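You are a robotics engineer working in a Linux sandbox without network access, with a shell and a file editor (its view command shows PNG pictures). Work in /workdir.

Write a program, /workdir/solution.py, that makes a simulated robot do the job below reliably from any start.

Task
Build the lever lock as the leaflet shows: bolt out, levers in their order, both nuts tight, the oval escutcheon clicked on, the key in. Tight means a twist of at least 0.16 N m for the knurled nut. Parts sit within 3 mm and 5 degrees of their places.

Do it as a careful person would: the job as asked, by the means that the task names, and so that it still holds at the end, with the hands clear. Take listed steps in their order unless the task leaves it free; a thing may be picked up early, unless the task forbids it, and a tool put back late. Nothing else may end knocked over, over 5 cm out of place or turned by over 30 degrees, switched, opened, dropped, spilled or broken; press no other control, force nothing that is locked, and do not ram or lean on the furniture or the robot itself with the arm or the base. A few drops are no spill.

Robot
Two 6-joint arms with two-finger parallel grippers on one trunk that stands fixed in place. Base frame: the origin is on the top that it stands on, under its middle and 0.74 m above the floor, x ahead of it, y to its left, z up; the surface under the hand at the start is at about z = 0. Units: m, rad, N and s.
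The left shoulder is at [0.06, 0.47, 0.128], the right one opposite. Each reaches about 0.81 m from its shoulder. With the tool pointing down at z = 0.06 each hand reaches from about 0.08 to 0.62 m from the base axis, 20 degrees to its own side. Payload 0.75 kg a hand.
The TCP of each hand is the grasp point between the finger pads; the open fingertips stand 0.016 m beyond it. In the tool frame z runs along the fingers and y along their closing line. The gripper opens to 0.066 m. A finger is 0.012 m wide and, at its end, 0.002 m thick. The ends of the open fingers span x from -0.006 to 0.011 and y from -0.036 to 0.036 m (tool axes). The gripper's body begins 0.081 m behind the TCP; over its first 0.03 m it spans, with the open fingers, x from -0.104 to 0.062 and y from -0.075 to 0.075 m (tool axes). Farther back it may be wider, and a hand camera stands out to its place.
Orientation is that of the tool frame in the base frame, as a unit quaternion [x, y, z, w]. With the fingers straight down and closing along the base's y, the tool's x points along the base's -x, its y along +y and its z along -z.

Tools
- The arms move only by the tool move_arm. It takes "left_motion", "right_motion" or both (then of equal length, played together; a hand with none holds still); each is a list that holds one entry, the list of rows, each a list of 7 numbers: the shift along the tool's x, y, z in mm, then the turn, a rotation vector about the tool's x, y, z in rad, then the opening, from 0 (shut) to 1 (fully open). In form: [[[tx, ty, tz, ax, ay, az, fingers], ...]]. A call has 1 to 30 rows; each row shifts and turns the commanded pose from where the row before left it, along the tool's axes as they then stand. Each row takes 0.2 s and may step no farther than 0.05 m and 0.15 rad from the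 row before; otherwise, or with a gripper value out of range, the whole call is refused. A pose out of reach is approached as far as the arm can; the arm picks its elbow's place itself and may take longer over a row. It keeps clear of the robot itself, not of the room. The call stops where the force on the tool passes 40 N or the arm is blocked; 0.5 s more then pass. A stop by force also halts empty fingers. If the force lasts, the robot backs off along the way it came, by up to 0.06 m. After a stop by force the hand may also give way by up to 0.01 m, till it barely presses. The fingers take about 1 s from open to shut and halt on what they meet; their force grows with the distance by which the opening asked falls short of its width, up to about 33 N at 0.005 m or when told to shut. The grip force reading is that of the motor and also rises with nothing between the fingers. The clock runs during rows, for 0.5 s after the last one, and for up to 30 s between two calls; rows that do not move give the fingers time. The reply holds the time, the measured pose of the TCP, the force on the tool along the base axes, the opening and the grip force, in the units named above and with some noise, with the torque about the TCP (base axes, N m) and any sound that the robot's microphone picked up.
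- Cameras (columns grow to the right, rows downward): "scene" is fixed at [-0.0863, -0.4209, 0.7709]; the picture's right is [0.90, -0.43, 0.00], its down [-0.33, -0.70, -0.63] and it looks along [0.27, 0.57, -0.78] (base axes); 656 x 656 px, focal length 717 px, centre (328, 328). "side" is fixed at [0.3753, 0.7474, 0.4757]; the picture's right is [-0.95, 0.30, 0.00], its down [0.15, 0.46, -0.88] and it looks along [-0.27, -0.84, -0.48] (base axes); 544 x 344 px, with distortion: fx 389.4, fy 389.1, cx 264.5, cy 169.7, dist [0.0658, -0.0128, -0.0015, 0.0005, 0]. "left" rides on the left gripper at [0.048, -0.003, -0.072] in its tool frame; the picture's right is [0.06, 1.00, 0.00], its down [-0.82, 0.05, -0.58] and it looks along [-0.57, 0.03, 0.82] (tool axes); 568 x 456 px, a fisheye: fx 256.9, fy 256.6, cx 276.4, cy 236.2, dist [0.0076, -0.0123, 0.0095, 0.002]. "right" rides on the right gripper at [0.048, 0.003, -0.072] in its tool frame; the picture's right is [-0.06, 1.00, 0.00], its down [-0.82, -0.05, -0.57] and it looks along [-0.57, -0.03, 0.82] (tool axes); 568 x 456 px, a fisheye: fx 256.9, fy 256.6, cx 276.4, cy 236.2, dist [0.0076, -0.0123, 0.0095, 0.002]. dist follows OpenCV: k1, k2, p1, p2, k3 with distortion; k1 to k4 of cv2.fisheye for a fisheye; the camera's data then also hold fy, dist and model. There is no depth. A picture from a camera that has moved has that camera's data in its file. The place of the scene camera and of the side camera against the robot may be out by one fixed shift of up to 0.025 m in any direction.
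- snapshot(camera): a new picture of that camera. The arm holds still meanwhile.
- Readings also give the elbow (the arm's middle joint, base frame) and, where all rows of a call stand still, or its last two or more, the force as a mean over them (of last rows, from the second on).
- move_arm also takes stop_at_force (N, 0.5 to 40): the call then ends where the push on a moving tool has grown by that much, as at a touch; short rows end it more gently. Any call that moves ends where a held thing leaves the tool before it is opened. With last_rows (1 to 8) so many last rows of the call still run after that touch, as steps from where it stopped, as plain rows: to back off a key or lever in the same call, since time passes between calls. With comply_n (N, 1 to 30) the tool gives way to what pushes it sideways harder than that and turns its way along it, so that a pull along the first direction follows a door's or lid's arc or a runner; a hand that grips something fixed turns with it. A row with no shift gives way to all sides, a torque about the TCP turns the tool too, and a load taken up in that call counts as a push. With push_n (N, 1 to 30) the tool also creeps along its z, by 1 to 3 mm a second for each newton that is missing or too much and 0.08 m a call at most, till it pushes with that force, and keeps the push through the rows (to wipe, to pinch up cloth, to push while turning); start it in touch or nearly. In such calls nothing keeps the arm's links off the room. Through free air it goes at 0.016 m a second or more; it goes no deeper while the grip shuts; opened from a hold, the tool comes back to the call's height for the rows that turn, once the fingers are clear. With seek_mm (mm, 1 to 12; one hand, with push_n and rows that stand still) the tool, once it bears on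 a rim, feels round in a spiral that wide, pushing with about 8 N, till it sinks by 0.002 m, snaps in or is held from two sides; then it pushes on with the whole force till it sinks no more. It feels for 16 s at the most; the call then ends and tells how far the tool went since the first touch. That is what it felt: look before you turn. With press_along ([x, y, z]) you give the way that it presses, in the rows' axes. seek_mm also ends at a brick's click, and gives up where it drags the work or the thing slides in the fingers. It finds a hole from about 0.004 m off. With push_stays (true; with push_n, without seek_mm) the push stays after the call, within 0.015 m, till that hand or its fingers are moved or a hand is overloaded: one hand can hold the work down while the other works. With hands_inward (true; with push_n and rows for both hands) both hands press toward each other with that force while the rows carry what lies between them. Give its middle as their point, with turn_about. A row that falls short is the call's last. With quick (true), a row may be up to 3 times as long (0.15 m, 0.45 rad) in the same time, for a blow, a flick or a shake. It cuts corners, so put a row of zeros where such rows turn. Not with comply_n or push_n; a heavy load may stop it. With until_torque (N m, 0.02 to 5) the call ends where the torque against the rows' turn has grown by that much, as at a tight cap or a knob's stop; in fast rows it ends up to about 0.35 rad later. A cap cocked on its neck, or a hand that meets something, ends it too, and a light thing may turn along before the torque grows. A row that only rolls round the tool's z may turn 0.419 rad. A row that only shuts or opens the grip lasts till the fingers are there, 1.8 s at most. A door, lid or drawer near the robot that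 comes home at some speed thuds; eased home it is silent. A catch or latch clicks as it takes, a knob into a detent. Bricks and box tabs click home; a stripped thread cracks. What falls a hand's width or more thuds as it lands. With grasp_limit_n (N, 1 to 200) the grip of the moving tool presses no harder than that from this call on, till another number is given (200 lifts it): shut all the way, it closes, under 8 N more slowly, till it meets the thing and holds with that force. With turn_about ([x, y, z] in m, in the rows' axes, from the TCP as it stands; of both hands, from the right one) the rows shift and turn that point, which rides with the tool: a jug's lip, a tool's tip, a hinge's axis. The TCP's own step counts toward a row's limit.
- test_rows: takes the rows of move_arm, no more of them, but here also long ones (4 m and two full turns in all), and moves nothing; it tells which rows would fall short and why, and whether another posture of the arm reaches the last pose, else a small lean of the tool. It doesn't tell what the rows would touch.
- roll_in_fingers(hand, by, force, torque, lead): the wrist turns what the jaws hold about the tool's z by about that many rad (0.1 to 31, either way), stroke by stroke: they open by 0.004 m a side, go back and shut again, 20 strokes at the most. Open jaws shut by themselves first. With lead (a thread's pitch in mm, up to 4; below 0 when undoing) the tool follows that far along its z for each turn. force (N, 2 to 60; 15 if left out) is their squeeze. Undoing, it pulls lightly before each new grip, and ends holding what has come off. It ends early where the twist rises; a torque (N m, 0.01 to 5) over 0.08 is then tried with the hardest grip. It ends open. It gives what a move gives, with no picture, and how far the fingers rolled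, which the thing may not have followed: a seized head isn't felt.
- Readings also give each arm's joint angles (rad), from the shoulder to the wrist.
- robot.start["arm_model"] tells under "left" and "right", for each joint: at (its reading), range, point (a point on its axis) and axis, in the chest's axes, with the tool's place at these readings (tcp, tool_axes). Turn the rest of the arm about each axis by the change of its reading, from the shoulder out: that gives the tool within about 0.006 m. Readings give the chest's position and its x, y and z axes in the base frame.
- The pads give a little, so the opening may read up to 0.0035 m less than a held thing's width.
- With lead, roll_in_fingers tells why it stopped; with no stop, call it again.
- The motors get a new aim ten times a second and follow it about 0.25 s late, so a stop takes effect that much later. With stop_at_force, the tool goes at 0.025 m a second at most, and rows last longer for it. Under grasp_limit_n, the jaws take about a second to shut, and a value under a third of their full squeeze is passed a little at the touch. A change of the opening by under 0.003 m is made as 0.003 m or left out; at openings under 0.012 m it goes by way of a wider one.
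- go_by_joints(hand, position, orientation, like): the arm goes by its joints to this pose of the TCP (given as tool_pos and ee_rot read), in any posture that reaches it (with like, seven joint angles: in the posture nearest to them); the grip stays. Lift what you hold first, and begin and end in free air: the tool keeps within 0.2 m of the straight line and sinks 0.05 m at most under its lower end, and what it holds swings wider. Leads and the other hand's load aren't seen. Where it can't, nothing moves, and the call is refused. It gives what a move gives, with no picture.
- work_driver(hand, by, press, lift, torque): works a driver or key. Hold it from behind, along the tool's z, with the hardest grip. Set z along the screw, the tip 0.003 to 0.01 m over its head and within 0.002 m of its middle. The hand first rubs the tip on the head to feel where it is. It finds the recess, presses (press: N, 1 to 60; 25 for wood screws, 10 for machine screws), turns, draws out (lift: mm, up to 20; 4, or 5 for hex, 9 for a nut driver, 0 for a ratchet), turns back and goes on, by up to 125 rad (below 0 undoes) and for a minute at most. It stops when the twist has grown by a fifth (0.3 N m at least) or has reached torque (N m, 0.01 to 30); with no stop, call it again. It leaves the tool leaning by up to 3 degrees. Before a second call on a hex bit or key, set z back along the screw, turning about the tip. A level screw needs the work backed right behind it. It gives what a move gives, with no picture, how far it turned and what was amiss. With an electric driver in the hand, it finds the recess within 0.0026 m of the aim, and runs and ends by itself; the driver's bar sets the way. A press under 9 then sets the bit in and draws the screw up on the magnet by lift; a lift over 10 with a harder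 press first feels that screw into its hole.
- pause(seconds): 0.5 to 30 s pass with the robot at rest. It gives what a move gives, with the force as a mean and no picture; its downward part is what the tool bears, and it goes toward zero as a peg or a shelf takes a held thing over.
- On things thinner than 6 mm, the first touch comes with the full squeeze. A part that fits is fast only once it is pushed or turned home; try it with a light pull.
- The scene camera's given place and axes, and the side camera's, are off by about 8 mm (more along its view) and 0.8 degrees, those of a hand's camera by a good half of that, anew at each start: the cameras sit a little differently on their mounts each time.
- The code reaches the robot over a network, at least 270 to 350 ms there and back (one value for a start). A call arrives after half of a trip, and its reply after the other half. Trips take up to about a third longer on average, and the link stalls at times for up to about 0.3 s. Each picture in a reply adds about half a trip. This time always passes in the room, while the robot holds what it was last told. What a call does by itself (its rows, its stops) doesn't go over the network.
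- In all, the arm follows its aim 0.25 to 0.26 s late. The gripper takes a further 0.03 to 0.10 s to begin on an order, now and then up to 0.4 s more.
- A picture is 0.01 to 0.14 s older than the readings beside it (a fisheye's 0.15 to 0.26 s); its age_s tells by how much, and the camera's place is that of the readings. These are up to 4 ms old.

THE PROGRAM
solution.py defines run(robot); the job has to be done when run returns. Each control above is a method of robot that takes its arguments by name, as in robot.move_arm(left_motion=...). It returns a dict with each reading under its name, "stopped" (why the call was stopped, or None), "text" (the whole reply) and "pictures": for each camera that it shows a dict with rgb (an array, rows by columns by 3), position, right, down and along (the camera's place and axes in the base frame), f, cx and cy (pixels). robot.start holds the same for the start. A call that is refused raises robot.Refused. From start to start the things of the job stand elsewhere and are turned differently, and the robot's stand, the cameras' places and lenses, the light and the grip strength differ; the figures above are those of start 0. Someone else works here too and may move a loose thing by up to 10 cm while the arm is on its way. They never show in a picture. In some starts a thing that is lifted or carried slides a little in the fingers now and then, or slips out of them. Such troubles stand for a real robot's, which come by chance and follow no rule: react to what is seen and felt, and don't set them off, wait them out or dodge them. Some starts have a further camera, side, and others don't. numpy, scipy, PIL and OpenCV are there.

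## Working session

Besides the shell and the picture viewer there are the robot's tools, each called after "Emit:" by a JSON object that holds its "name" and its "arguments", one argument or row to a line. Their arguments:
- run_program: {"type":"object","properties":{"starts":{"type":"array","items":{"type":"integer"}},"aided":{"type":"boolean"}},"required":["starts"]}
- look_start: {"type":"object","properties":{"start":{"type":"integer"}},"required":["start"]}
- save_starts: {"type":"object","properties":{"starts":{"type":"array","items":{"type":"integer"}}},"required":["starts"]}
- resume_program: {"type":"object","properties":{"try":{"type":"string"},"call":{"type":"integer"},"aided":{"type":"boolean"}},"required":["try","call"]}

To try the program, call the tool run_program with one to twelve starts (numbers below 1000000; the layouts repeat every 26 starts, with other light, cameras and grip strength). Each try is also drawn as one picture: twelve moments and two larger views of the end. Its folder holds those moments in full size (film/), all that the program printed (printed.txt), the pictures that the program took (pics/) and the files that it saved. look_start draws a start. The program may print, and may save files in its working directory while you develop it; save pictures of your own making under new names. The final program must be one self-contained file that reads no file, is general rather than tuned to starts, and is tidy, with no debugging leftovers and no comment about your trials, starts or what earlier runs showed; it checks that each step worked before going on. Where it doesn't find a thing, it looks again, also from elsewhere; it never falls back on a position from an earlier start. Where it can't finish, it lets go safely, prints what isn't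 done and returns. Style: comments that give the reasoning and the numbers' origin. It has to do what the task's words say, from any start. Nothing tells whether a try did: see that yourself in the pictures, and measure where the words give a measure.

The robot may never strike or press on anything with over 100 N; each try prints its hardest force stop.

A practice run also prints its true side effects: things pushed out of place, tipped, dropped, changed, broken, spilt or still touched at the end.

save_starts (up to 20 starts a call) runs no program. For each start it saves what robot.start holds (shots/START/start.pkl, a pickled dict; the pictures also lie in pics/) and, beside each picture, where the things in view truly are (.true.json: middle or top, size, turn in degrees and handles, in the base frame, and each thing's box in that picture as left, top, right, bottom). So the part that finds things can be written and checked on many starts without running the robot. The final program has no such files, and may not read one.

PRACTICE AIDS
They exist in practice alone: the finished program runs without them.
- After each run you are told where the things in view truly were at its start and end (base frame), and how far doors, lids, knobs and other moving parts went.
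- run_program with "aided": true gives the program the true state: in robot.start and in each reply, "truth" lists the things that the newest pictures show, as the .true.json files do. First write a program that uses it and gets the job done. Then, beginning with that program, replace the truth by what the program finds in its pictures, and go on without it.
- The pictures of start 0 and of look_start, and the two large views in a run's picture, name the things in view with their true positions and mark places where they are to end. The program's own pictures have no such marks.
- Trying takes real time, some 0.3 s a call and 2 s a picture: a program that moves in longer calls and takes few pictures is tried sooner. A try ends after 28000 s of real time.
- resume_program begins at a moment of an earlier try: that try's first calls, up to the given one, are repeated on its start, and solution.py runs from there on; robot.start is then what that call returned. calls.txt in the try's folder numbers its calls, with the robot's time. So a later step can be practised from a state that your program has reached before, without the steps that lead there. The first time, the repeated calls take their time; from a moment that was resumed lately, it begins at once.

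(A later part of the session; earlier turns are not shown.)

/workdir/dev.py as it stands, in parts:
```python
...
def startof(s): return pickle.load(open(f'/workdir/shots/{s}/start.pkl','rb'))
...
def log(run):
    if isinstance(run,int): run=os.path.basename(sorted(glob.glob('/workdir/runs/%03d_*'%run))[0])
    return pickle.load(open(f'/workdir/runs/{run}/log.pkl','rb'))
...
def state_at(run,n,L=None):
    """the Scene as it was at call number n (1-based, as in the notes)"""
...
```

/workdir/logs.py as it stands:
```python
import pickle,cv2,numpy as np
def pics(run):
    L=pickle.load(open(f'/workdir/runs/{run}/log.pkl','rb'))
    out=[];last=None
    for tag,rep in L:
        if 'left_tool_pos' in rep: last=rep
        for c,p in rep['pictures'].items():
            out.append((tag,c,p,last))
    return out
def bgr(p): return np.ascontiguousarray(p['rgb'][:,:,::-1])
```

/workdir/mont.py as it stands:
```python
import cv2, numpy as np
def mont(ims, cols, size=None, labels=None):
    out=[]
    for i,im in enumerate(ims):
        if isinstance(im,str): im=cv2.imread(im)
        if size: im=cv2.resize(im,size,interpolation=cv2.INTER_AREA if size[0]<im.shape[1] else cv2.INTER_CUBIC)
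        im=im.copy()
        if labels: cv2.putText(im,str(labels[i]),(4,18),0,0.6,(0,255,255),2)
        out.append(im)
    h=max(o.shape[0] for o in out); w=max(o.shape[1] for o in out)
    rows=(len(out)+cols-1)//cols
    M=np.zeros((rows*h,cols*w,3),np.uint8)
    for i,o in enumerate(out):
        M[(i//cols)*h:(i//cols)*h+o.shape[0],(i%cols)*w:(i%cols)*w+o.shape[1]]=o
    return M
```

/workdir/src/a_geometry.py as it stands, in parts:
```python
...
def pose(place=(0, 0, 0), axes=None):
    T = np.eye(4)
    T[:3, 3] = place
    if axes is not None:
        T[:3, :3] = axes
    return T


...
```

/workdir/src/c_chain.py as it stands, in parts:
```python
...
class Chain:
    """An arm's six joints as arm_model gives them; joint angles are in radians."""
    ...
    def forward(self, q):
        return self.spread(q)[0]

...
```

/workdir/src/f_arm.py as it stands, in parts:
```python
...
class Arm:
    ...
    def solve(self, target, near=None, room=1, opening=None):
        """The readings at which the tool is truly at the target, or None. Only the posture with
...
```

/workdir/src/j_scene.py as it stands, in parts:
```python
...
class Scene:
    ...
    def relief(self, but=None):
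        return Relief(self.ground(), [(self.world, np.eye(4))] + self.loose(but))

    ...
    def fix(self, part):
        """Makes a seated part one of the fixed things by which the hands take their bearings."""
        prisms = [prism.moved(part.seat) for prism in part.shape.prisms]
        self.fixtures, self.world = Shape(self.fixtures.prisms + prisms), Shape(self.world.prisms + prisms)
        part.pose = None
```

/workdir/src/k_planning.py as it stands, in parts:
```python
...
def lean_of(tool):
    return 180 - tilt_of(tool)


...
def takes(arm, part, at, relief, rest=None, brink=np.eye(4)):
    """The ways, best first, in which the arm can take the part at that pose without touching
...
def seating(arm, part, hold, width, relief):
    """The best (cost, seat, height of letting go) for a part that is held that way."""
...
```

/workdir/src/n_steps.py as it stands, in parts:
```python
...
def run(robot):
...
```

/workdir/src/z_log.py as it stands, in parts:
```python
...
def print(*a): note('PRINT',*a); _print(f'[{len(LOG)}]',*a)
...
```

```bash
cd /workdir && for s in 54 81 57 59 62 72 73; do echo == $s; sed -n '/===== key/,$p' runs/022_start$s/notes.txt | grep -E "take|hand key|check_seat|track key|PRINT" | sed 's/  */ /g; s/ d \[[^]]*\]//; s/SLID//' | cut -c1-150 | awk -v s=$s 'NR<=(s==72?0:14)'; done; cat > t.py <<'E'
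from dev import *
L=log('022_start72'); sc=state_at('022_start72',661,L); sc.fix(sc.parts[9]); p=sc.parts[13]; r=sc.relief(p)
for a in sc.arms:
    for t in takes(a,p,p.pose,r)[:8]:
        s=seating(a,p,t.hold,28,r); q=a.solve(p.pose@t.hold)
        print(a.hand,round(t.cost,1),round(lean_of(p.pose@t.hold)),round(s[0],1),q,a.solve(p.seat@t.hold))
E
python3 t.py
```

```text
== 54
[531] take right 12.1 lean 30 [ 0. -3.77 82.83 -110.4 110.4 29.58] 44 None 0.2s
[536] track key 0.61 n131 | err [-2.2 2.7 -1. ] yaw -0.2 tilt 1.2/2
[538] track key 0.61 n138 | err [-0.5 1.9 -0.3] yaw 0.1 tilt 2.1/2
[542] hand key 0.60 n164  seat [ -67.39 -259.32 34.09 -0.65 -0.35 0.21] | err [-0.6 0.2 0.1] yaw 0.2 tilt 0.7/2
[544] hand key 0.53 n162  seat [-0.31 0.74 45.74 -0.66 -0.17 0.13] | err [ 0.6 0.2 -1.3] yaw 1.1 tilt 0.7/2
[547] hand key 0.58 n163  seat [ 0.25 1.1 34.86 0.84 0.18 -0.18] | err [ 0.4 0.5 -1.1] yaw -0.2 tilt 0.9/3
[552] hand key 0.52 n163  seat [ 0.48 0.81 37.82 0.19 0.09 -0.44] | err [ 0.5 0.7 -1.2] yaw 0.6 tilt 0.2/3
[557] hand key 0.54 n163  seat [-0.01 -3.17 37.85 -0.77 -0.02 0.18] | err [ 1. 0.4 -1.2] yaw 0.2 tilt 0.8/2
[559] hand key 0.58 n157  seat [ 0.9 5.32 35. 2.12 -0.51 -0.33] | err [ 0.5 1.8 -1. ] yaw -0.3 tilt 2.2/2
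[561] hand key 0.57 n159  seat [ 1.44 6.82 42.05 2.68 -0.52 -0.49] | err [ 1.1 1.9 -1. ] yaw -0.5 tilt 2.7/3
[566] hand key 0.60 n159  seat [ 0.56 0.45 39.73 0.28 -0.12 -0.1 ] | err [ 0.5 1.2 -1.3] yaw -0.1 tilt 0.3/0
[568] hand key 0.57 n154  seat [-0.68 -0.23 30.8 -0.44 0.34 0.15] | err [ 0.6 1.1 -1.2] yaw -0.9 tilt 0.6/0
[570] hand key 0.61 n137  seat [-0.6 1.48 18.03 0.59 0.27 -0.19] | err [ 0.6 1. -1. ] yaw -1.2 tilt 0.6/0
[572] hand key 0.62 n112  seat [-0.23 0.74 1.26 -0.63 0.13 1.12] | err [ 0.9 1.2 -1.7] yaw 0.1 tilt 0.6/1
== 81
[1012] take left 11.9 lean 30 [ 0. 3.77 82.83 110.4 110.4 -29.58] 44 None 0.3s
[1015] track key 0.49 n128 | err [ 0.4 -2.8 -0.6] yaw -0.1 tilt 2.7/3
[1017] track key 0.40 n138 | err [ 0. -2.1 -0.5] yaw -0.2 tilt 2.2/3
[1023] hand key 0.45 n164  seat [ -66.66 -257.98 32.39 -0.84 -2.48 0.28] | err [-0.1 -1.7 -0.6] yaw 0.3 tilt 2.6/2
[1025] hand key 0.53 n164  seat [ 1.49 -0.64 47.79 -1.14 -0.01 0.16] | err [ 0.3 -2. -1.2] yaw 1.2 tilt 1.1/0
[1030] hand key 0.52 n164  seat [-0.31 1.38 39.49 0.52 0.32 0.08] | err [-0.3 -1.2 -1.5] yaw 1.1 tilt 0.6/1
[1033] hand key 0.52 n164  seat [ 0.21 0.13 40.22 0.08 -0.21 -0.14] | err [-0.1 -1.1 -1.8] yaw 0.9 tilt 0.2/1
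[1035] hand key 0.48 n163  seat [ 1.49 -2.93 35.08 -0.43 -0.47 -0.32] | err [ 0. -1.8 -0.9] yaw 0.7 tilt 0.6/3
[1037] hand key 0.51 n168  seat [ 1.6 -0.98 40.42 1.31 -0.53 0.02] | err [ 0.1 -1.1 -1.6] yaw 1.0 tilt 1.4/2
[1040] hand key 0.51 n169  seat [ 0.63 0.57 41.03 0.3 -0.1 0.1 ] | err [ 0.4 -1.8 -1. ] yaw 1.1 tilt 0.3/1
[1042] hand key 0.52 n169  seat [-0.3 -2.09 35.08 -0.23 -0. -0.1 ] | err [ 0.6 -2.1 -0.9] yaw 0.9 tilt 0.2/3
[1044] hand key 0.55 n172  seat [-0.79 0.32 40.64 1.56 -0.03 -0.12] | err [ 0. -1. -1.4] yaw 0.9 tilt 1.6/2
[1047] hand key 0.57 n172  seat [ 0.21 0.6 39.92 0.2 0.1 0.11] | err [ 0.1 -1.7 -1.1] yaw 1.1 tilt 0.2/1
[1049] hand key 0.50 n168  seat [ 1.12 -3.67 35.38 -1.36 -0.12 -0.31] | err [-0.1 -2.8 -0.6] yaw 0.7 tilt 1.4/3
== 57
[560] take right 12.1 lean 30 [ 0. -3.77 82.83 -110.4 110.4 29.58] 44 None 0.2s
[565] track key 0.72 n138 | err [-0.1 1.1 -0.5] yaw -0.1 tilt 2.3/2
[567] track key 0.68 n140 | err [-0.2 0.6 0.2] yaw -0.0 tilt 2.4/2
[571] hand key 0.62 n169  seat [ -66.9 -258.86 35.23 -1.17 -1.35 0.67] | err [-0.9 -0. 0.2] yaw 0.7 tilt 1.8/2
[573] hand key 0.55 n169  seat [-0.07 -0.43 43.41 -0.94 0.44 0.62] | err [-0.7 0.3 -0.6] yaw 1.6 tilt 1.0/1
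[576] hand key 0.58 n169  seat [-0.14 0.38 35.81 -0.49 0.54 -0.31] | err [-0.7 -0.3 -1.2] yaw 0.7 tilt 0.7/2
[578] hand key 0.60 n167  seat [-0.22 3.48 35.75 1.48 -0.44 0.34] | err [-0.5 0.4 -0.3] yaw 1.3 tilt 1.5/1
[580] hand key 0.57 n169  seat [ 1.22 4.72 44.1 1.33 -0.55 -0.16] | err [-0.2 0.8 -0.9] yaw 0.8 tilt 1.4/2
[585] hand key 0.62 n167  seat [ 0.32 -0.62 36.21 0.4 -0.09 0.34] | err [ 0.3 1.1 -0.8] yaw 1.3 tilt 0.4/1
[587] hand key 0.60 n166  seat [ 1.28 1.51 35.59 0.46 -0.33 0.13] | err [ 0. 1.2 -0.4] yaw 1.1 tilt 0.6/1
[589] hand key 0.62 n167  seat [ 0.41 -0.71 38.23 0.09 -0.15 0.4 ] | err [ 0.3 1.2 -0.8] yaw 1.4 tilt 0.2/1
[594] hand key 0.61 n167  seat [-0.13 0.74 41.32 -0.02 -0.15 -0.5 ] | err [-0.2 0.8 -0.7] yaw 0.5 tilt 0.2/1
[596] hand key 0.54 n163  seat [-1.23 0.21 30.97 -0.26 0.18 0.06] | err [-0.1 0.4 -1. ] yaw 1.1 tilt 0.3/0
[598] hand key 0.57 n149  seat [ 0.35 1.91 22.05 0.47 -0.24 -0.42] | err [ 0.2 0.6 -0.9] yaw 0.6 tilt 0.5/1
== 59
[583] take left 12.3 lean 22 [ 0. 2.06 83.22 114.93 114.93 -22.86] 44 None 0.2s
[586] track key 0.71 n123 | err [-0.1 -1.5 -0.9] yaw 0.1 tilt 2.0/2
[588] track key 0.50 n137 | err [-0.2 -1.7 -1. ] yaw -0.1 tilt 1.9/2
[594] hand key 0.42 n153  seat [ -65.06 -259.18 33.55 -0.48 -2.32 0.19] | err [ 0.2 -0.8 -1.5] yaw 0.2 tilt 2.4/4
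[596] hand key 0.49 n153  seat [ 0.4 -1.13 49.15 -0.84 -0.13 -0.04] | err [ 0.3 0.5 -1.9] yaw -0.0 tilt 0.8/3
[598] hand key 0.51 n153  seat [-0.01 -0.49 39.96 -0.17 0.25 0.01] | err [ 0.2 -0.4 -2. ] yaw 0.0 tilt 0.3/3
[600] hand key 0.61 n149  seat [-0.79 0.25 29.79 0.35 -0.07 -0.75] | err [ 0.2 -0. -2.2] yaw -0.8 tilt 0.4/2
[602] hand key 0.59 n135  seat [-0.31 0.68 21.13 -0.12 0.11 -0.53] | err [-0.2 -0.2 -1.9] yaw -0.5 tilt 0.2/2
[604] hand key 0.57 n102  seat [-0.14 -0.38 0.19 -0.73 -0.14 0.11] | err [-0.2 0.2 -1.8] yaw -0.9 tilt 0.7/2
[607] -- check_seat
[608] track key 0.63 n115 | err [0.1 0.1 0.4] yaw -0.7 tilt 2.4/2
[611] PRINT BAD []
== 62
[621] take right 11.9 lean 15 [ -0. -0.32 83.37 -119.27 119.27 15.7 ] 44 None 0.5s
[626] track key 0.73 n125 | err [-0.1 1.3 -1.2] yaw -0.4 tilt 1.9/2
[628] track key 0.60 n133 | err [-0.4 1.2 -1.1] yaw 0.2 tilt 1.4/2
[635] hand key 0.59 n148  seat [ -66.83 -258.58 35.16 -0.42 -1.59 -0.01] | err [ 0. 0.7 -0.9] yaw -0.0 tilt 1.6/2
[637] hand key 0.63 n148  seat [-3.8 -0.11 43.04 -0.55 -0.41 0.78] | err [-0.1 1.3 -2. ] yaw 0.8 tilt 0.7/0
[642] hand key 0.60 n148  seat [ 1.43 -0.15 37.19 -0.33 -0.03 0.02] | err [-0.6 1.1 -1.8] yaw 1.0 tilt 0.3/0
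[647] hand key 0.61 n148  seat [ 1.04 -1.3 38.85 -0.09 -0.29 0.26] | err [-0.2 0.8 -2.2] yaw 1.3 tilt 0.3/0
[650] hand key 0.63 n148  seat [-0.12 -0.42 39.59 0.05 0.06 0.05] | err [-0.1 1.5 -2.4] yaw 1.1 tilt 0.1/1
[652] hand key 0.57 n145  seat [-0.43 -0.03 32.25 -0.24 0.14 0.16] | err [-0.3 1.1 -2.7] yaw 1.2 tilt 0.3/1
[654] hand key 0.60 n150  seat [ 1.14 -0.13 39.11 -0.6 -0.26 0.29] | err [-0.1 0.3 -1.9] yaw 1.3 tilt 0.7/2
[659] hand key 0.58 n150  seat [-0.67 -1.23 40.74 -0.37 -0.07 0.45] | err [ 0.3 1. -3.3] yaw 1.5 tilt 0.4/2
[663] hand key 0.53 n150  seat [ 0.08 2.28 41.2 0.44 -0.16 0.11] | err [-0. -0. -2.8] yaw 1.1 tilt 0.5/3
[668] hand key 0.57 n150  seat [-0.67 -4.41 36.79 -0.89 0.45 0.08] | err [-0.3 0.2 -2.2] yaw 1.1 tilt 1.0/2
[670] hand key 0.60 n148  seat [ 1.79 1.91 34.75 0.7 -0.42 -0.08] | err [-0.5 0.4 -2.3] yaw 0.9 tilt 0.8/3
== 72
== 73
[578] take right 12.0 lean 30 [ 0. -3.77 82.83 -110.4 110.4 29.58] 44 None 0.2s
[583] track key 0.66 n137 | err [-0.3 1.3 -1.3] yaw 0.2 tilt 2.3/2
[586] track key 0.53 n139 | err [-0.3 0.8 -0.6] yaw 0.6 tilt 1.8/2
[592] hand key 0.58 n161  seat [ -65.18 -256.97 35.22 0.48 -1.47 1.01] | err [-0.3 0.7 0.2] yaw 1.0 tilt 1.5/2
[594] hand key 0.51 n162  seat [ 1.1 -0.55 42.31 -0.7 -0.46 0.39] | err [-0.2 1. -0.7] yaw 1.4 tilt 0.8/1
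[597] hand key 0.48 n160  seat [-0.18 0.21 34.52 -0.25 0.09 0.12] | err [-0.1 1.4 -1.5] yaw 1.1 tilt 0.3/1
[599] hand key 0.48 n157  seat [ 0.04 0.73 30.05 -0.67 0.08 0.52] | err [ 0.1 0.2 -0.9] yaw 1.5 tilt 0.7/0
[601] hand key 0.51 n143  seat [-0.71 1.07 20.28 0.24 0.12 0.09] | err [ 0.4 0.9 -1.7] yaw 1.1 tilt 0.3/1
[603] hand key 0.51 n116  seat [0.13 1.69 5.79 0.46 0.07 0.14] | err [ 0.2 1.4 -1.2] yaw 1.1 tilt 0.5/1
[605] hand key 0.50 n162  seat [ 0.26 1.78 37.01 0.69 -0.42 0.74] | err [-0. 1.3 -1. ] yaw 1.7 tilt 0.8/0
[610] hand key 0.51 n162  seat [-0.33 -0.21 43.39 -0.14 0. -0.11] | err [-0.3 0.9 -1.6] yaw 1.9 tilt 0.1/1
[612] hand key 0.46 n158  seat [-0.57 0.33 30.57 -0.54 0.1 0.41] | err [-0.5 0.7 -1.4] yaw 2.4 tilt 0.5/0
[614] hand key 0.52 n142  seat [ 0.1 1.55 17.87 -0.08 0.02 -0.11] | err [ 0.1 0.6 -1.1] yaw 1.9 tilt 0.1/0
[616] hand key 0.49 n114  seat [-0.04 1.34 2.78 0.37 0.13 -0.3 ] | err [ 0.1 1.1 -1.2] yaw 1.7 tilt 0.4/0
left 1.5 30 10.9 [ 1.44  0.75  0.95  0.08  0.94 -0.15] [ 1.11  0.    2.12  0.41  0.61 -0.75]
left 1.8 38 10.9 [ 1.43  0.66  1.16  0.13  0.69 -0.21] [ 1.07 -0.03  2.22  0.71  0.48 -1.05]
left 2.4 45 11.3 [ 1.43  0.61  1.32  0.25  0.46 -0.32] [ 1.03 -0.04  2.31  1.16  0.43 -1.52]
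left 4.2 23 11.0 [ 1.44  0.89  0.66  0.04  1.23 -0.12] [ 1.14  0.05  2.01  0.23  0.75 -0.56]
left 4.7 53 10.7 [ 1.42  0.58  1.45  0.56  0.26 -0.64] [ 1.   -0.03  2.39  1.66  0.47 -2.04]
left 4.9 53 12.9 [1.42 0.58 1.47 0.63 0.24 2.44] [ 0.99 -0.03  2.41  1.7   0.48  1.05]
right 0.5 0 inf [ 1.35 -0.06  2.1   0.01  1.07 -0.19] [ 1.33  0.96  0.44  0.01  1.71 -0.21]
right 0.7 7 11.0 [ 1.33 -0.14  2.2   0.05  0.93 -0.23] [ 1.32  0.76  0.84  0.04  1.4  -0.23]
right 1.0 15 10.5 [ 1.3  -0.22  2.3   0.1   0.79 -0.29] [ 1.3   0.63  1.08  0.08  1.16 -0.26]
right 1.2 22 10.4 [ 1.27 -0.29  2.4   0.19  0.64 -0.39] [ 1.29  0.54  1.27  0.14  0.94 -0.31]
right 1.6 30 10.4 [ 1.24 -0.35  2.49  0.34  0.49 -0.55] [ 1.27  0.47  1.43  0.23  0.73 -0.39]
right 2.0 0 inf [ 1.34 -0.08  2.13  0.01  1.07  2.95] [1.32 0.9  0.57 0.01 1.65 2.92]
right 2.3 53 inf [ 1.42  0.56  1.5  -0.11  1.97 -0.11] None
right 2.5 8 inf [ 1.36  0.01  2.03 -0.02  1.21  2.98] None
```

```bash
cd /workdir && cat > t.py <<'E'
from dev import *
def dump(run,a,b):
    L=log(run)
    for i in range(a-1,b):
        e=L[i]
        if 'goal' in e:
            sc=Chain(startof(int(run.split('start')[1])%26),e['hand'])
            d=(sc.forward(e['goal'])-sc.forward(e['q0']))[:3,3]; m=(sc.forward(e['q1'])-sc.forward(e['goal']))[:3,3]
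            print(i+1,'T' if e['touching'] else ' ','d',d.round(1),'m',m.round(1),'dq',(1000*(e['goal']-e['q0']))[:5].round(0).astype(int),'mq',(1000*(e['q1']-e['goal']))[:5].round(0).astype(int),'sl',(1000*e['slack0'])[:3].round(0).astype(int),'band',(1000*e['band'])[:3].round(1),'Fz',e['rep'][e['hand']+'_wrist_force'][2])
dump('022_start72',676,714); print(); dump('022_start54',543,570)
E
python3 t.py | sed 's/  */ /g'
```

```text
676 d [ 69. 258.2 13.3] m [-0.7 0.7 -1.6] dq [ -6 909 -1290 16 392] mq [ 1 10 -13 2 11] sl [-2 1 -1] band [4.8 6.3 5.4] Fz -1.5
678 d [ 0.7 -0.3 -4.5] m [-1.2 2.7 4.4] dq [ -3 -3 21 5 -20] mq [ 3 4 -21 0 8] sl [ 0 -2 3] band [5.1 6.6 5.7] Fz 0.1
679 d [ 1.2 -2.7 -4.4] m [-1.8 1.2 -1.7] dq [-3 -4 21 0 -8] mq [ 3 4 -1 3 -3] sl [-2 -3 5] band [5.3 6.9 5.8] Fz 0.4
680 d [ 1.8 -1.2 1.7] m [-0.8 -1.2 -5.7] dq [-3 -4 1 -3 3] mq [ 1 4 10 0 -2] sl [-2 -2 1] band [5.4 7.2 5.5] Fz -0.7
682 d [1. 0.7 6. ] m [ 0.4 1.4 -4.7] dq [ -3 -12 5 4 -10] mq [ 0 12 -6 -1 -1] sl [-1 -3 -6] band [5.4 7.5 5.8] Fz -0.4
683 d [-0.4 -1.4 4.7] m [-0.3 0.5 -6. ] dq [ 0 -12 6 1 1] mq [ 0 11 -1 1 0] sl [ 0 -7 3] band [5.5 7.8 5.9] Fz 1.3
685 d [ 0.4 -0.8 6. ] m [-0.2 0.7 -4.1] dq [ -1 -20 19 2 -17] mq [ 1 8 -1 0 -1] sl [ 0 -7 1] band [5.5 8.1 6. ] Fz 1.4
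686 d [ 0.2 -0.7 4.1] m [-0.5 -2.4 -6. ] dq [-1 -8 1 0 1] mq [ 0 2 13 0 -1] sl [ 0 -5 1] band [5.5 8.4 5.7] Fz -1.1
688 T d [ 0.6 2.7 -3.9] m [ 0.4 -0.2 6. ] dq [ 1 10 -5 -2 -10] mq [ 0 -11 0 -1 0] sl [ 0 -2 -6] band [5.5 8.4 5.7] Fz -1.9
690 d [-0. -0. 3.9] m [0.9 0.7 1.6] dq [ 0 -1 -12 0 13] mq [ 0 -1 -3 -3 -2] sl [ 0 11 0] band [5.5 8.3 5.4] Fz 0.2
692 d [-1.4 -0.3 -1.7] m [-0.9 -0.5 8.6] dq [ 1 14 -22 2 27] mq [ 2 -13 -5 -2 7] sl [0 0 2] band [5.3 8.6 5.1] Fz -2.0
693 d [ 0.9 0.5 -8.6] m [-0.4 1.1 4.1] dq [-2 13 5 2 -7] mq [ 2 -8 2 -2 -8] sl [-1 8 3] band [5.5 8.9 5. ] Fz 0.1
694 d [ 0.4 -1.1 -4.1] m [-0.8 -0.9 2.2] dq [-2 8 -2 2 8] mq [ 1 -7 6 0 -1] sl [-1 4 -1] band [5.6 9.2 5.3] Fz -0.3
695 d [ 0.8 0.9 -2.2] m [ 0.5 -1.6 0.9] dq [-1 7 -6 0 1] mq [-3 -6 7 3 0] sl [-1 5 -4] band [5.3 9.5 5.6] Fz -0.5
697 d [-0.3 1.5 -0.9] m [-0.1 0. -1.5] dq [ 2 9 -12 -1 6] mq [-1 2 1 4 0] sl [ 2 4 -4] band [5.4 9.3 5.6] Fz -0.6
699 T d [ 0.2 0.2 -8.3] m [1.2 1.5 3.4] dq [ 1 -2 31 -2 -33] mq [ 0 2 -13 -3 5] sl [ 1 -1 -1] band [5.4 9.3 5.6] Fz 3.0
701 d [-0. -0.1 6.4] m [ 0.2 0.1 -0.1] dq [ 0 -1 -20 -1 21] mq [0 0 0 0 0] sl [ 0 -2 13] band [5.4 9.3 5.6] Fz -1.0
703 d [-1.4 -1.5 0. ] m [ 0.7 -0.2 -0.3] dq [ 0 -3 5 4 4] mq [ 0 3 -5 -2 5] sl [0 0 0] band [5.4 9.6 5.9] Fz -1.7
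705 d [-0.8 -0.1 0.3] m [ 0.1 1.1 -3.1] dq [ 0 -7 12 3 -11] mq [ 0 7 -3 0 -2] sl [ 0 -2 3] band [5.4 9.9 6.2] Fz -0.3
706 d [-0.1 -1.1 3.1] m [ 0.1 -0.5 -3.1] dq [ 0 -7 3 0 2] mq [ 0 7 -4 -2 6] sl [ 0 -5 2] band [ 5.4 10.2 6.5] Fz -1.2
707 d [-0.1 0.5 3.1] m [ 0.8 1.3 -3.1] dq [ 0 -7 4 2 -6] mq [ 0 7 -2 -2 -5] sl [ 0 -4 2] band [ 5.4 10.5 6.7] Fz 0.2
708 d [-0.8 -1.3 3.1] m [-0.5 -0.4 -1.1] dq [ 0 -7 2 2 5] mq [ 0 4 -4 2 7] sl [ 0 -4 1] band [ 5.4 10.8 7. ] Fz -1.4
710 d [0.4 0.5 1.1] m [1.3 2.4 0.6] dq [ 0 -3 2 -3 -6] mq [ 0 3 -5 -1 -9] sl [ 0 -2 2] band [ 5.5 11.1 7.3] Fz -0.9
711 d [-1.3 -2.4 -0.6] m [-0.5 -0.4 -1.2] dq [ 0 -3 5 1 9] mq [ 0 -1 5 3 -3] sl [ 0 -2 3] band [ 5.5 11. 7. ] Fz -0.5
712 d [0.5 0.4 1.2] m [-0.2 -1.4 -0.6] dq [ 0 1 -5 -3 3] mq [ 0 -1 2 -1 5] sl [ 0 1 -3] band [ 5.5 11.1 7.2] Fz -1.7
713 d [0.2 1.4 0.6] m [-0.1 0.3 1.6] dq [ 0 1 -2 1 -5] mq [ 0 -1 -4 1 2] sl [ 0 1 -1] band [ 5.5 11.2 6.9] Fz -1.1

543 d [ 66.2 259.9 12.6] m [-1.6 1.6 0.4] dq [ 95 880 -1309 -143 386] mq [ 4 10 -22 -7 17] sl [-1 0 -2] band [4.6 7.3 6.3] Fz -1.0
545 d [ 0.7 -1.8 -5.3] m [-0.2 2.3 -5.2] dq [ -4 -15 49 13 -42] mq [ 1 16 -12 2 1] sl [-1 -3 6] band [4.7 7.6 6.6] Fz 0.4
546 d [ 0.2 -2.3 5.2] m [ 0.7 0.1 -5.4] dq [ -1 -16 12 -2 -1] mq [ 0 11 -5 -3 4] sl [-1 -7 6] band [4.7 7.9 6.9] Fz -0.4
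548 d [-0.6 0.2 5.6] m [0.7 0.4 4.2] dq [ 3 11 -43 -13 44] mq [-1 -4 -5 1 1] sl [ 0 -7 3] band [4.8 8.2 6.6] Fz 0.3
549 d [-0.7 -0.4 -4.2] m [ 0.1 -1.6 -0.4] dq [ 1 4 5 -1 -1] mq [-1 -4 7 -1 2] sl [1 2 3] band [4.9 8.5 6.3] Fz -1.4
550 d [-0.1 1.6 0.4] m [0.3 1. 2.1] dq [ 1 4 -7 1 -2] mq [-1 1 -7 3 1] sl [ 1 2 -4] band [5. 8.4 6. ] Fz 0.6
551 d [-0.3 -1. -2.1] m [ 0.5 0.5 -2.6] dq [ 1 -1 7 -3 -1] mq [ 0 1 8 1 -11] sl [ 0 -1 4] band [5. 8.6 5.7] Fz 0.3
553 d [-0.6 -0.5 2.7] m [-0.5 -2.2 -0.8] dq [ 0 0 -10 0 14] mq [ 0 -1 0 -2 13] sl [ 0 -1 -5] band [5. 8.6 5.6] Fz -1.8
554 d [0.5 2.2 0.8] m [-0.8 0.4 -1.3] dq [ 0 1 0 2 -13] mq [ 3 1 1 -4 -2] sl [0 1 0] band [4.8 8.4 5.5] Fz -0.9
555 d [ 0.8 -0.4 1.3] m [0.4 1.4 0.9] dq [-3 -1 -1 4 2] mq [-1 1 -1 5 -7] sl [-2 -1 -1] band [4.7 8.5 5.4] Fz 0.7
556 d [-0.4 -1.4 -0.9] m [-0.1 -2.3 -2.6] dq [ 1 -1 1 -5 7] mq [-1 0 4 -2 8] sl [1 0 1] band [4.8 8.5 5.1] Fz -1.8
558 T d [ 0.1 2. -7.3] m [0.5 2.7 4.5] dq [ 0 0 30 8 -42] mq [ 0 -1 -7 6 -8] sl [ 1 0 -3] band [4.8 8.5 5.1] Fz 3.4
560 d [-0. 0. 5.5] m [0.3 0.8 1.5] dq [ 0 -1 -17 -2 17] mq [ 0 0 -4 -1 -1] sl [0 1 7] band [4.8 8.5 4.8] Fz 0.6
562 d [-0.7 -2.7 -1.5] m [ 0.7 -0.6 5.9] dq [ 0 30 -66 -12 82] mq [ 0 -9 -1 -3 2] sl [0 0 2] band [4.8 8.8 4.8] Fz -1.6
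563 d [-0.7 0.6 -5.9] m [-0. 1. -0.7] dq [ 0 9 1 3 -2] mq [ 0 2 -1 1 -4] sl [0 4 0] band [4.7 8.5 4.9] Fz -1.2
564 d [ 0. -1. 0.7] m [ 0.4 0.7 -0.8] dq [ 0 -2 1 -1 4] mq [ 0 2 -1 -2 -3] sl [ 0 -1 1] band [4.8 8.8 5. ] Fz -0.6
565 d [-0.4 -0.7 0.8] m [ 0.3 0.4 -0.7] dq [ 0 -2 1 2 3] mq [ 0 2 -1 -2 -1] sl [ 0 -2 1] band [4.8 9. 5.2] Fz 0.2
567 T d [-0.3 -0.1 -9.3] m [-0.5 -0.1 0.1] dq [ 0 4 21 3 -20] mq [-1 0 0 4 2] sl [ 0 -1 1] band [4.8 9. 5.2] Fz -1.7
569 T d [ 0.3 -0.5 -9.3] m [-0. 1.3 -3.4] dq [ 1 -10 51 1 -50] mq [-1 11 -9 4 2] sl [0 0 0] band [4.8 9. 5.2] Fz -0.4
```

```bash
cd /workdir && wc -l src/* && cat src/f_* src/g_*
```

```text
   222 src/a_geometry.py
   217 src/b_view.py
    57 src/c_chain.py
    98 src/d_fingers.py
   233 src/e_parts.py
   209 src/f_arm.py
    78 src/g_relief.py
   231 src/h_search.py
   145 src/j_scene.py
   153 src/k_planning.py
   115 src/l_finding.py
   240 src/m_handling.py
   138 src/n_steps.py
   103 src/z_log.py
  2239 total

# --------------------------------------------------------------------------------------
# An arm: where its tool truly is, and how to get it somewhere in spite of friction
# --------------------------------------------------------------------------------------

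# Friction holds a joint until its command is this far ahead (rad); measured by reversing it.
BAND = np.array([6, 9, 7, 2.5, 2, 6]) / 1000
STIFFNESS = np.array([200, 280, 175, 80, 80, 80])       # N m per rad, from pushes on the cap
LEVERAGE = np.array([400, 400, 350, 200, 200, 60])      # mm that the work moves per rad, roughly
WANDER = 0.003                      # the part of a reading's error that changes with posture (rad)
UPSET = np.diag(np.r_[3, 3, 1, [0.006] * 6, [WANDER] * 6] ** 2)     # added doubt when the board is not where expected


class Trouble(Exception):
    """A step did not go as it should."""


class NoWay(Trouble):
    """The hand cannot get there from where it is."""


class Arm:
    """The true joint angles are taken as the readings plus a fixed and a wandering error. A
    Kalman filter learns both, and where the base stands, from every picture of the board."""

    def __init__(self, robot, hand):
        self.robot, self.hand = robot, hand
        self.chain = Chain(robot.start, hand)
        self.mount = None           # the camera's pose in the tool frame
        self.state = np.r_[0, 0, TABLE, np.zeros(12)]
        self.cov = np.diag(np.r_[30, 30, 3, [0.03] * 6, [WANDER] * 6] ** 2)
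        self.band, self.slack = BAND.copy(), np.zeros(6)
        self.fingers = WIDEST       # the opening asked for
        self.held = self.hold = self.width = None       # a part, the tool's pose in its frame, its width
        self.anchor = None          # that pose as it was first seen, or last seen to change
        self.heard = ""
        self.read(robot.start)
        self.q_seen = self.q

    def read(self, reply):
        # The tool's position is given more finely than the angles are, so it refines them.
        q = np.array(reply[self.hand + "_joint angles"])[MOVING]
        T, J = self.chain.jacobian(q)
        self.q = q + np.linalg.pinv(J[:3]) @ (1000 * np.array(reply[self.hand + "_tool_pos"]) - T[:3, 3])
        self.opening = 1000 * reply[self.hand + "_opening"]
        self.heard += str(reply.get("heard") or "")
        return reply

    def fading(self, q):
        """How much of the wandering error that was seen last still holds at q."""
        apart = (q - self.q_seen) ** 2
        return np.exp(-np.sqrt(apart + 0.2 * apart[:5].sum()) / 0.5)

    def error(self, q):
        return self.state[3:9] + self.fading(q) * self.state[9:]

    def tool_at(self, q):
        return pose(self.state[:3]) @ self.chain.forward(q + self.error(q))

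    @property
    def tool(self):
        return self.tool_at(self.q)

    def solve(self, target, near=None, room=1, opening=None):
        """The readings at which the tool is truly at the target, or None. Only the posture with
        the elbow up and the wrist bent down is used. Plans keep well away from limits and
        straight joints, so that corrections, which ask for less `room`, are always possible."""
        chain = self.chain
        target = pose(-self.state[:3]) @ target
        if near is None:
            near = np.array([chain.zero[0], 0.2, 1.4, 0, 1.5, 0])
            T, points, axes = chain.spread(near)
            now, then = T[:3, 3] - points[0], (target @ shift(z=-200))[:3, 3] - points[0]
            near[0] += axes[0, 2] * np.arctan2(cross2(now, then), now[:2] @ then[:2])
            T, _, axes = chain.spread(near)
            near[5] = axes[5] @ T[:3, 2] * np.radians(yaw_of(inverse(T) @ target))
        q = chain.solve(target, near)
        if q is None:
            return None
        q = q - self.error(q - self.error(q))
        q[5] = np.radians(wrap(np.degrees(q[5])))
        spare = np.minimum(q - chain.limits[:, 0], chain.limits[:, 1] - q).min()
        spares = spare / 0.06, q[2] / 0.4, q[4] / 0.15, (2.3 - abs(q[3])) / 0.4, self.clearance(q, opening) / 8
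        return q if min(spares) > room else None

    def clearance(self, q, opening=None):
        """How many mm the hand is from its own shoulder, and the forearm from the trunk, as the
        robot reckons it."""
        tool, joints, _ = self.chain.spread(q)
        points = carry(tool, np.vstack([*both_fingers(FINGER, opening or self.fingers or self.opening), GUARDED]))
        out = np.linalg.norm(points[:, :2] - joints[0, :2], axis=1)
        forearm = np.linalg.norm(np.linspace(joints[2], joints[4], 12)[:, :2], axis=1).min() - 45
        return min(forearm, *(np.maximum(out - radius, points[:, 2] - height).min() for radius, height in SHOULDER))

    def line(self, target, start=None, step=8):
        """Joint angles along the straight line from `start` to the target, or None."""
        path = [self.q if start is None else start]
        here = self.tool_at(path[0])
        way = as_step(inverse(here) @ target)
        count = int(np.linalg.norm(way) / step) + 1
        for i in range(count):
            path.append(self.solve(here @ as_pose(way * (i + 1) / count), path[-1], 0.1))
            if path[-1] is None or np.abs(path[-1] - path[-2]).max() > 0.6:
                return None
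        return path[1:]

    def play(self, commands, **options):
        """Sends the arm through the joint commands, of which the first is the present one.
        Gives whether they ran to their end."""
        poses = [self.chain.forward(command) for command in commands]
        steps = [as_step(inverse(a) @ b) for a, b in zip(poses, poses[1:])]
        rows = [np.r_[step[:3], np.radians(step[3:]), min(self.fingers / WIDEST, 1)].tolist() for step in steps]
        for i in range(0, len(rows), 30):
            reply = self.read(self.robot.move_arm(**{self.hand + "_motion": [rows[i:i + 30]]}, **options))
            if reply["stopped"] or "out of reach" in reply["text"]:
                return False
        return True

    def follow(self, path, stride=30, touching=False, **options):
        """Moves along a path of joint angles, eased at both ends, `stride` mm a row at most.
        Each moving joint's command runs ahead by its friction band and falls back at the end,
        so that the joint does not creep on. Gives whether the move ran to its end."""
        path = np.array([self.q, *path])
        moving = np.ptp(path, axis=0) * LEVERAGE > 0.12
        path[:, ~moving] = self.q[~moving]
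        steps = np.array([gap(*map(self.chain.forward, pair)) for pair in zip(path, path[1:])])
        # A row may turn by 8.6 degrees, which is worth 50 mm of shift.
        covered = np.r_[0, np.cumsum(np.maximum(steps[:, 0], 5.8 * steps[:, 1]) + 1e-6)]
        count = int(1.5 * covered[-1] / stride) + 2
        part = np.linspace(0, 1, count + 1)
        rows = np.column_stack([np.interp(covered[-1] * part ** 2 * (3 - 2 * part), covered, q) for q in path.T])
        ways = np.sign(np.diff(rows, axis=0))
        ahead = rows + self.band * np.vstack([ways[0], ways])
        done = self.play([self.q + self.slack, *ahead, ahead[-1], path[-1]], **options)
        miss = path[-1] - self.q
        if not done:
            self.slack = np.zeros(6)
        elif touching:
            self.slack = miss
        else:                       # a long move's miss is mostly the command's drift, a short one's friction
            friction = np.interp(covered[-1], (3, 30), (0.65, 0.25))
            self.slack = np.clip(np.where(moving, friction, 1) * miss, -self.band, self.band)
            self.band = np.clip(self.band + 0.1 * np.clip(miss * ways[-1], -0.003, 0.003), 0.4 * BAND, 2 * BAND)
        return done

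    def reach(self, target, within=np.inf, **options):
        """Goes straight to the target, and corrects till the readings are `within` mm of it; height
        and turn count half. It stops trying when something is in the way. Gives what is left."""
        miss = np.inf
        for _ in range(4):
            path = self.line(target)
            if path is None:
                raise Trouble("out of the %s arm's reach" % self.hand)
            if not self.follow(path, **options):
                raise Trouble("the %s hand was stopped" % self.hand)
            tool, before = self.tool, miss
            miss = np.linalg.norm([*(tool - target)[:3, 3] * (1, 1, 0.5), 0.5 * gap(tool, target)[1]])
            if miss < within or miss > max(0.8 * before, 2.5):
                break
        return miss

    def push(self, newtons):
        """How far the joints' commands have to be ahead for the tool to push straight down. As the
        joints are not equally soft, a command straight below it would also shove it sideways."""
        return -self.chain.jacobian(self.q)[1][2] * newtons / 1000 / STIFFNESS

    def press(self, newtons):
        start, command = self.q + self.slack, self.q + self.push(newtons)
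        done = self.play([*np.linspace(start, command, 5), command, command, command])
        self.slack = (command - self.q) * done

    def grip(self, opening):
        self.fingers = float(np.clip(opening, 0, WIDEST))
        self.play([self.q + self.slack] * 4)

    @property
    def holds(self):
        """Whether the part is still between the pads, which give by up to 3.5 mm."""
        return self.held is not None and self.opening > 1 and abs(self.opening + 1 - self.width) < 5

    def snapshot(self):
        return View(self.robot.snapshot(camera=self.hand)["pictures"][self.hand])

    def place(self, view):
        """Gives a picture just taken its camera's pose in the world."""
        view.pose = self.tool @ self.mount
        blank_fingers(view, self.tool, self.opening)
        return view

    def doubts(self, extra=0):
        """Brings the filter to the present posture. Gives how the world seems to move with each
        of the filter's unknowns, and the covariance of that seeming pose."""
        fade = np.r_[np.ones(9), self.fading(self.q)]
        self.state, self.q_seen = fade * self.state, self.q
        self.cov = np.outer(fade, fade) * self.cov + np.diag(WANDER ** 2 * (1 - fade ** 2))
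        _, points, axes = self.chain.spread(self.q + self.error(self.q))
        twists = np.vstack([np.cross(points + self.state[:3], axes).T, np.degrees(axes.T)])
        H = -np.c_[np.eye(6, 3), twists, twists]
        return H, H @ (self.cov + extra) @ H.T + doubt((0.1, 0.1, 0.1, 0.05, 0.05, 0.05), self.tool)

    def learn(self, view, world):
        """Takes in a fit of the world's fixed things to a picture just taken."""
        H, cov = self.doubts()
        gain = self.cov @ H.T @ np.linalg.inv(cov)
        self.cov = self.cov - gain @ (cov - world.cov) @ gain.T
        camera = inverse(world.pose) @ view.pose
        for _ in range(2):          # twice, as large first errors are not linear
            self.state = self.state + gain @ as_step(self.tool @ self.mount @ inverse(camera))
        view.pose = self.tool @ self.mount

# --------------------------------------------------------------------------------------
# Keeping clear: a map of heights, and points on the hand that have to stay above it
# --------------------------------------------------------------------------------------

class Relief:
    """The height of everything on the table in 1 mm cells, also widened by some margins."""
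    CORNER = np.array([-360, -640])
    CELLS = grid(np.arange(860), np.arange(1240), [0]).reshape(1240, 860, 3)[..., :2].astype(np.int16) + CORNER.astype(np.int16)

    def __init__(self, ground, things):
        heights = np.full(ground.shape, TABLE, np.float32)
        bodies = [(carry(T, prism.corners), prism, T) for shape, T in things for prism in shape.prisms]
        for corners, prism, T in sorted(bodies, key=lambda body: body[0][:, 2].max()):
            if tilt_of(T @ prism.frame) < 3:
                rings = [carry(T @ prism.frame, np.c_[ring, np.full(len(ring), prism.z1)])[:, :2] for ring in prism.rings]
            else:
                rings = [cv2.convexHull(corners[:, :2].astype(np.float32))[:, 0]]
            cv2.fillPoly(heights, [np.round(8 * (ring - self.CORNER)).astype(np.int32) for ring in rings],
                         float(corners[:, 2].max()), shift=3)
        self.maps = {0: np.maximum(heights, ground)}

    def under(self, points, margin):
        if margin not in self.maps:
            self.maps[margin] = widen(self.maps[0], margin) if margin > 0 else -widen(-self.maps[0], -margin)
        cells = np.clip(np.round(points[:, :2] - self.CORNER).astype(int), 0, (859, 1239))
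        return self.maps[margin][cells[:, 1], cells[:, 0]]

    def lowered(self, shape, T):
        """That pose, raised or lowered till the shape touches what is under it."""
        points = carry(T, shape.skin)
        return shift(z=(self.under(points, -2) - points[:, 2]).max()) @ T

    def settled(self, shape, T):
        """The same, but only as far as a picture may be mistaken about heights."""
        lowered = self.lowered(shape, T)
        return lowered if abs(lowered - T)[2, 3] < 3 else T

    def rise(self, tool, openings, margin=0, load=(), floor=TABLE):
        """How far the hand has to rise for its fingers, at all the openings, and for the points
        of its load to be just clear of what is within `margin` of them. The body keeps 4 mm."""
        near = carry(tool, np.vstack([side for opening in openings for side in both_fingers(FINGER, opening)]
                                     + [np.reshape(load, (-1, 3))]))
        far = carry(tool, BODY)
        return max((np.maximum(self.under(near, margin), floor) - near[:, 2]).max(), (self.under(far, 9) - far[:, 2]).max() + 4)


def route(arm, target, relief, load=()):
    """Joint angles that take the hand up, over all that is on the way, and down to the target.
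    If the hand's long side would sweep into something tall, the wrist rolls first or last,
    or the hand goes by way of the open space over the case."""
    goal = arm.solve(target, room=0.3)
    if goal is None:
        return None
    start, openings = arm.tool, (arm.opening, arm.fingers)
    low = min(start[2, 3], target[2, 3])
    for height in low + np.array([0, 10, 20, 35, 50, 75, 100, 140, 190]):
        up, down = (arm.line(shift(z=max(height - T[2, 3], 0)) @ T, q, 20) for T, q in ((start, arm.q), (target, goal)))
        if up is None or down is None:
            break
        a, b = up[-1], down[-1]
        vias = [[], [np.r_[b[:5], a[5]]], [np.r_[a[:5], b[5]]]]
        hub = arm.solve(shift(z=height) @ DOWN)
        if height > 100 and hub is not None:
            vias.append([np.r_[hub[:5], a[5]], np.r_[hub[:5], b[5]]])
        for via in vias:
            across = [q for c, d in zip([a] + via, via + [b])
                      for q in np.linspace(c, d, int(np.abs((d - c) * np.maximum(LEVERAGE, 130)).max() / 9) + 2)]
            tools = [arm.tool_at(q) for q in across]
            if min(map(arm.clearance, across)) < min(arm.clearance(a), arm.clearance(b), 20) - 1:
                continue
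            # Near its ends the way may be as tight as the ends themselves are. Far from them it
            # stays over any low part, in case that is not where it was seen.
            free = [min(gap(T, end)[0] + gap(T, end)[1] for end in (start, target)) for T in tools]
            if all(relief.rise(T, openings, 9 if room > 30 else 2, load, 20 if room > 60 else TABLE) < -min(8, room / 3)
                   for T, room in zip(tools, free)):
                return up + across + down[-2::-1] + [goal]
    return None
```

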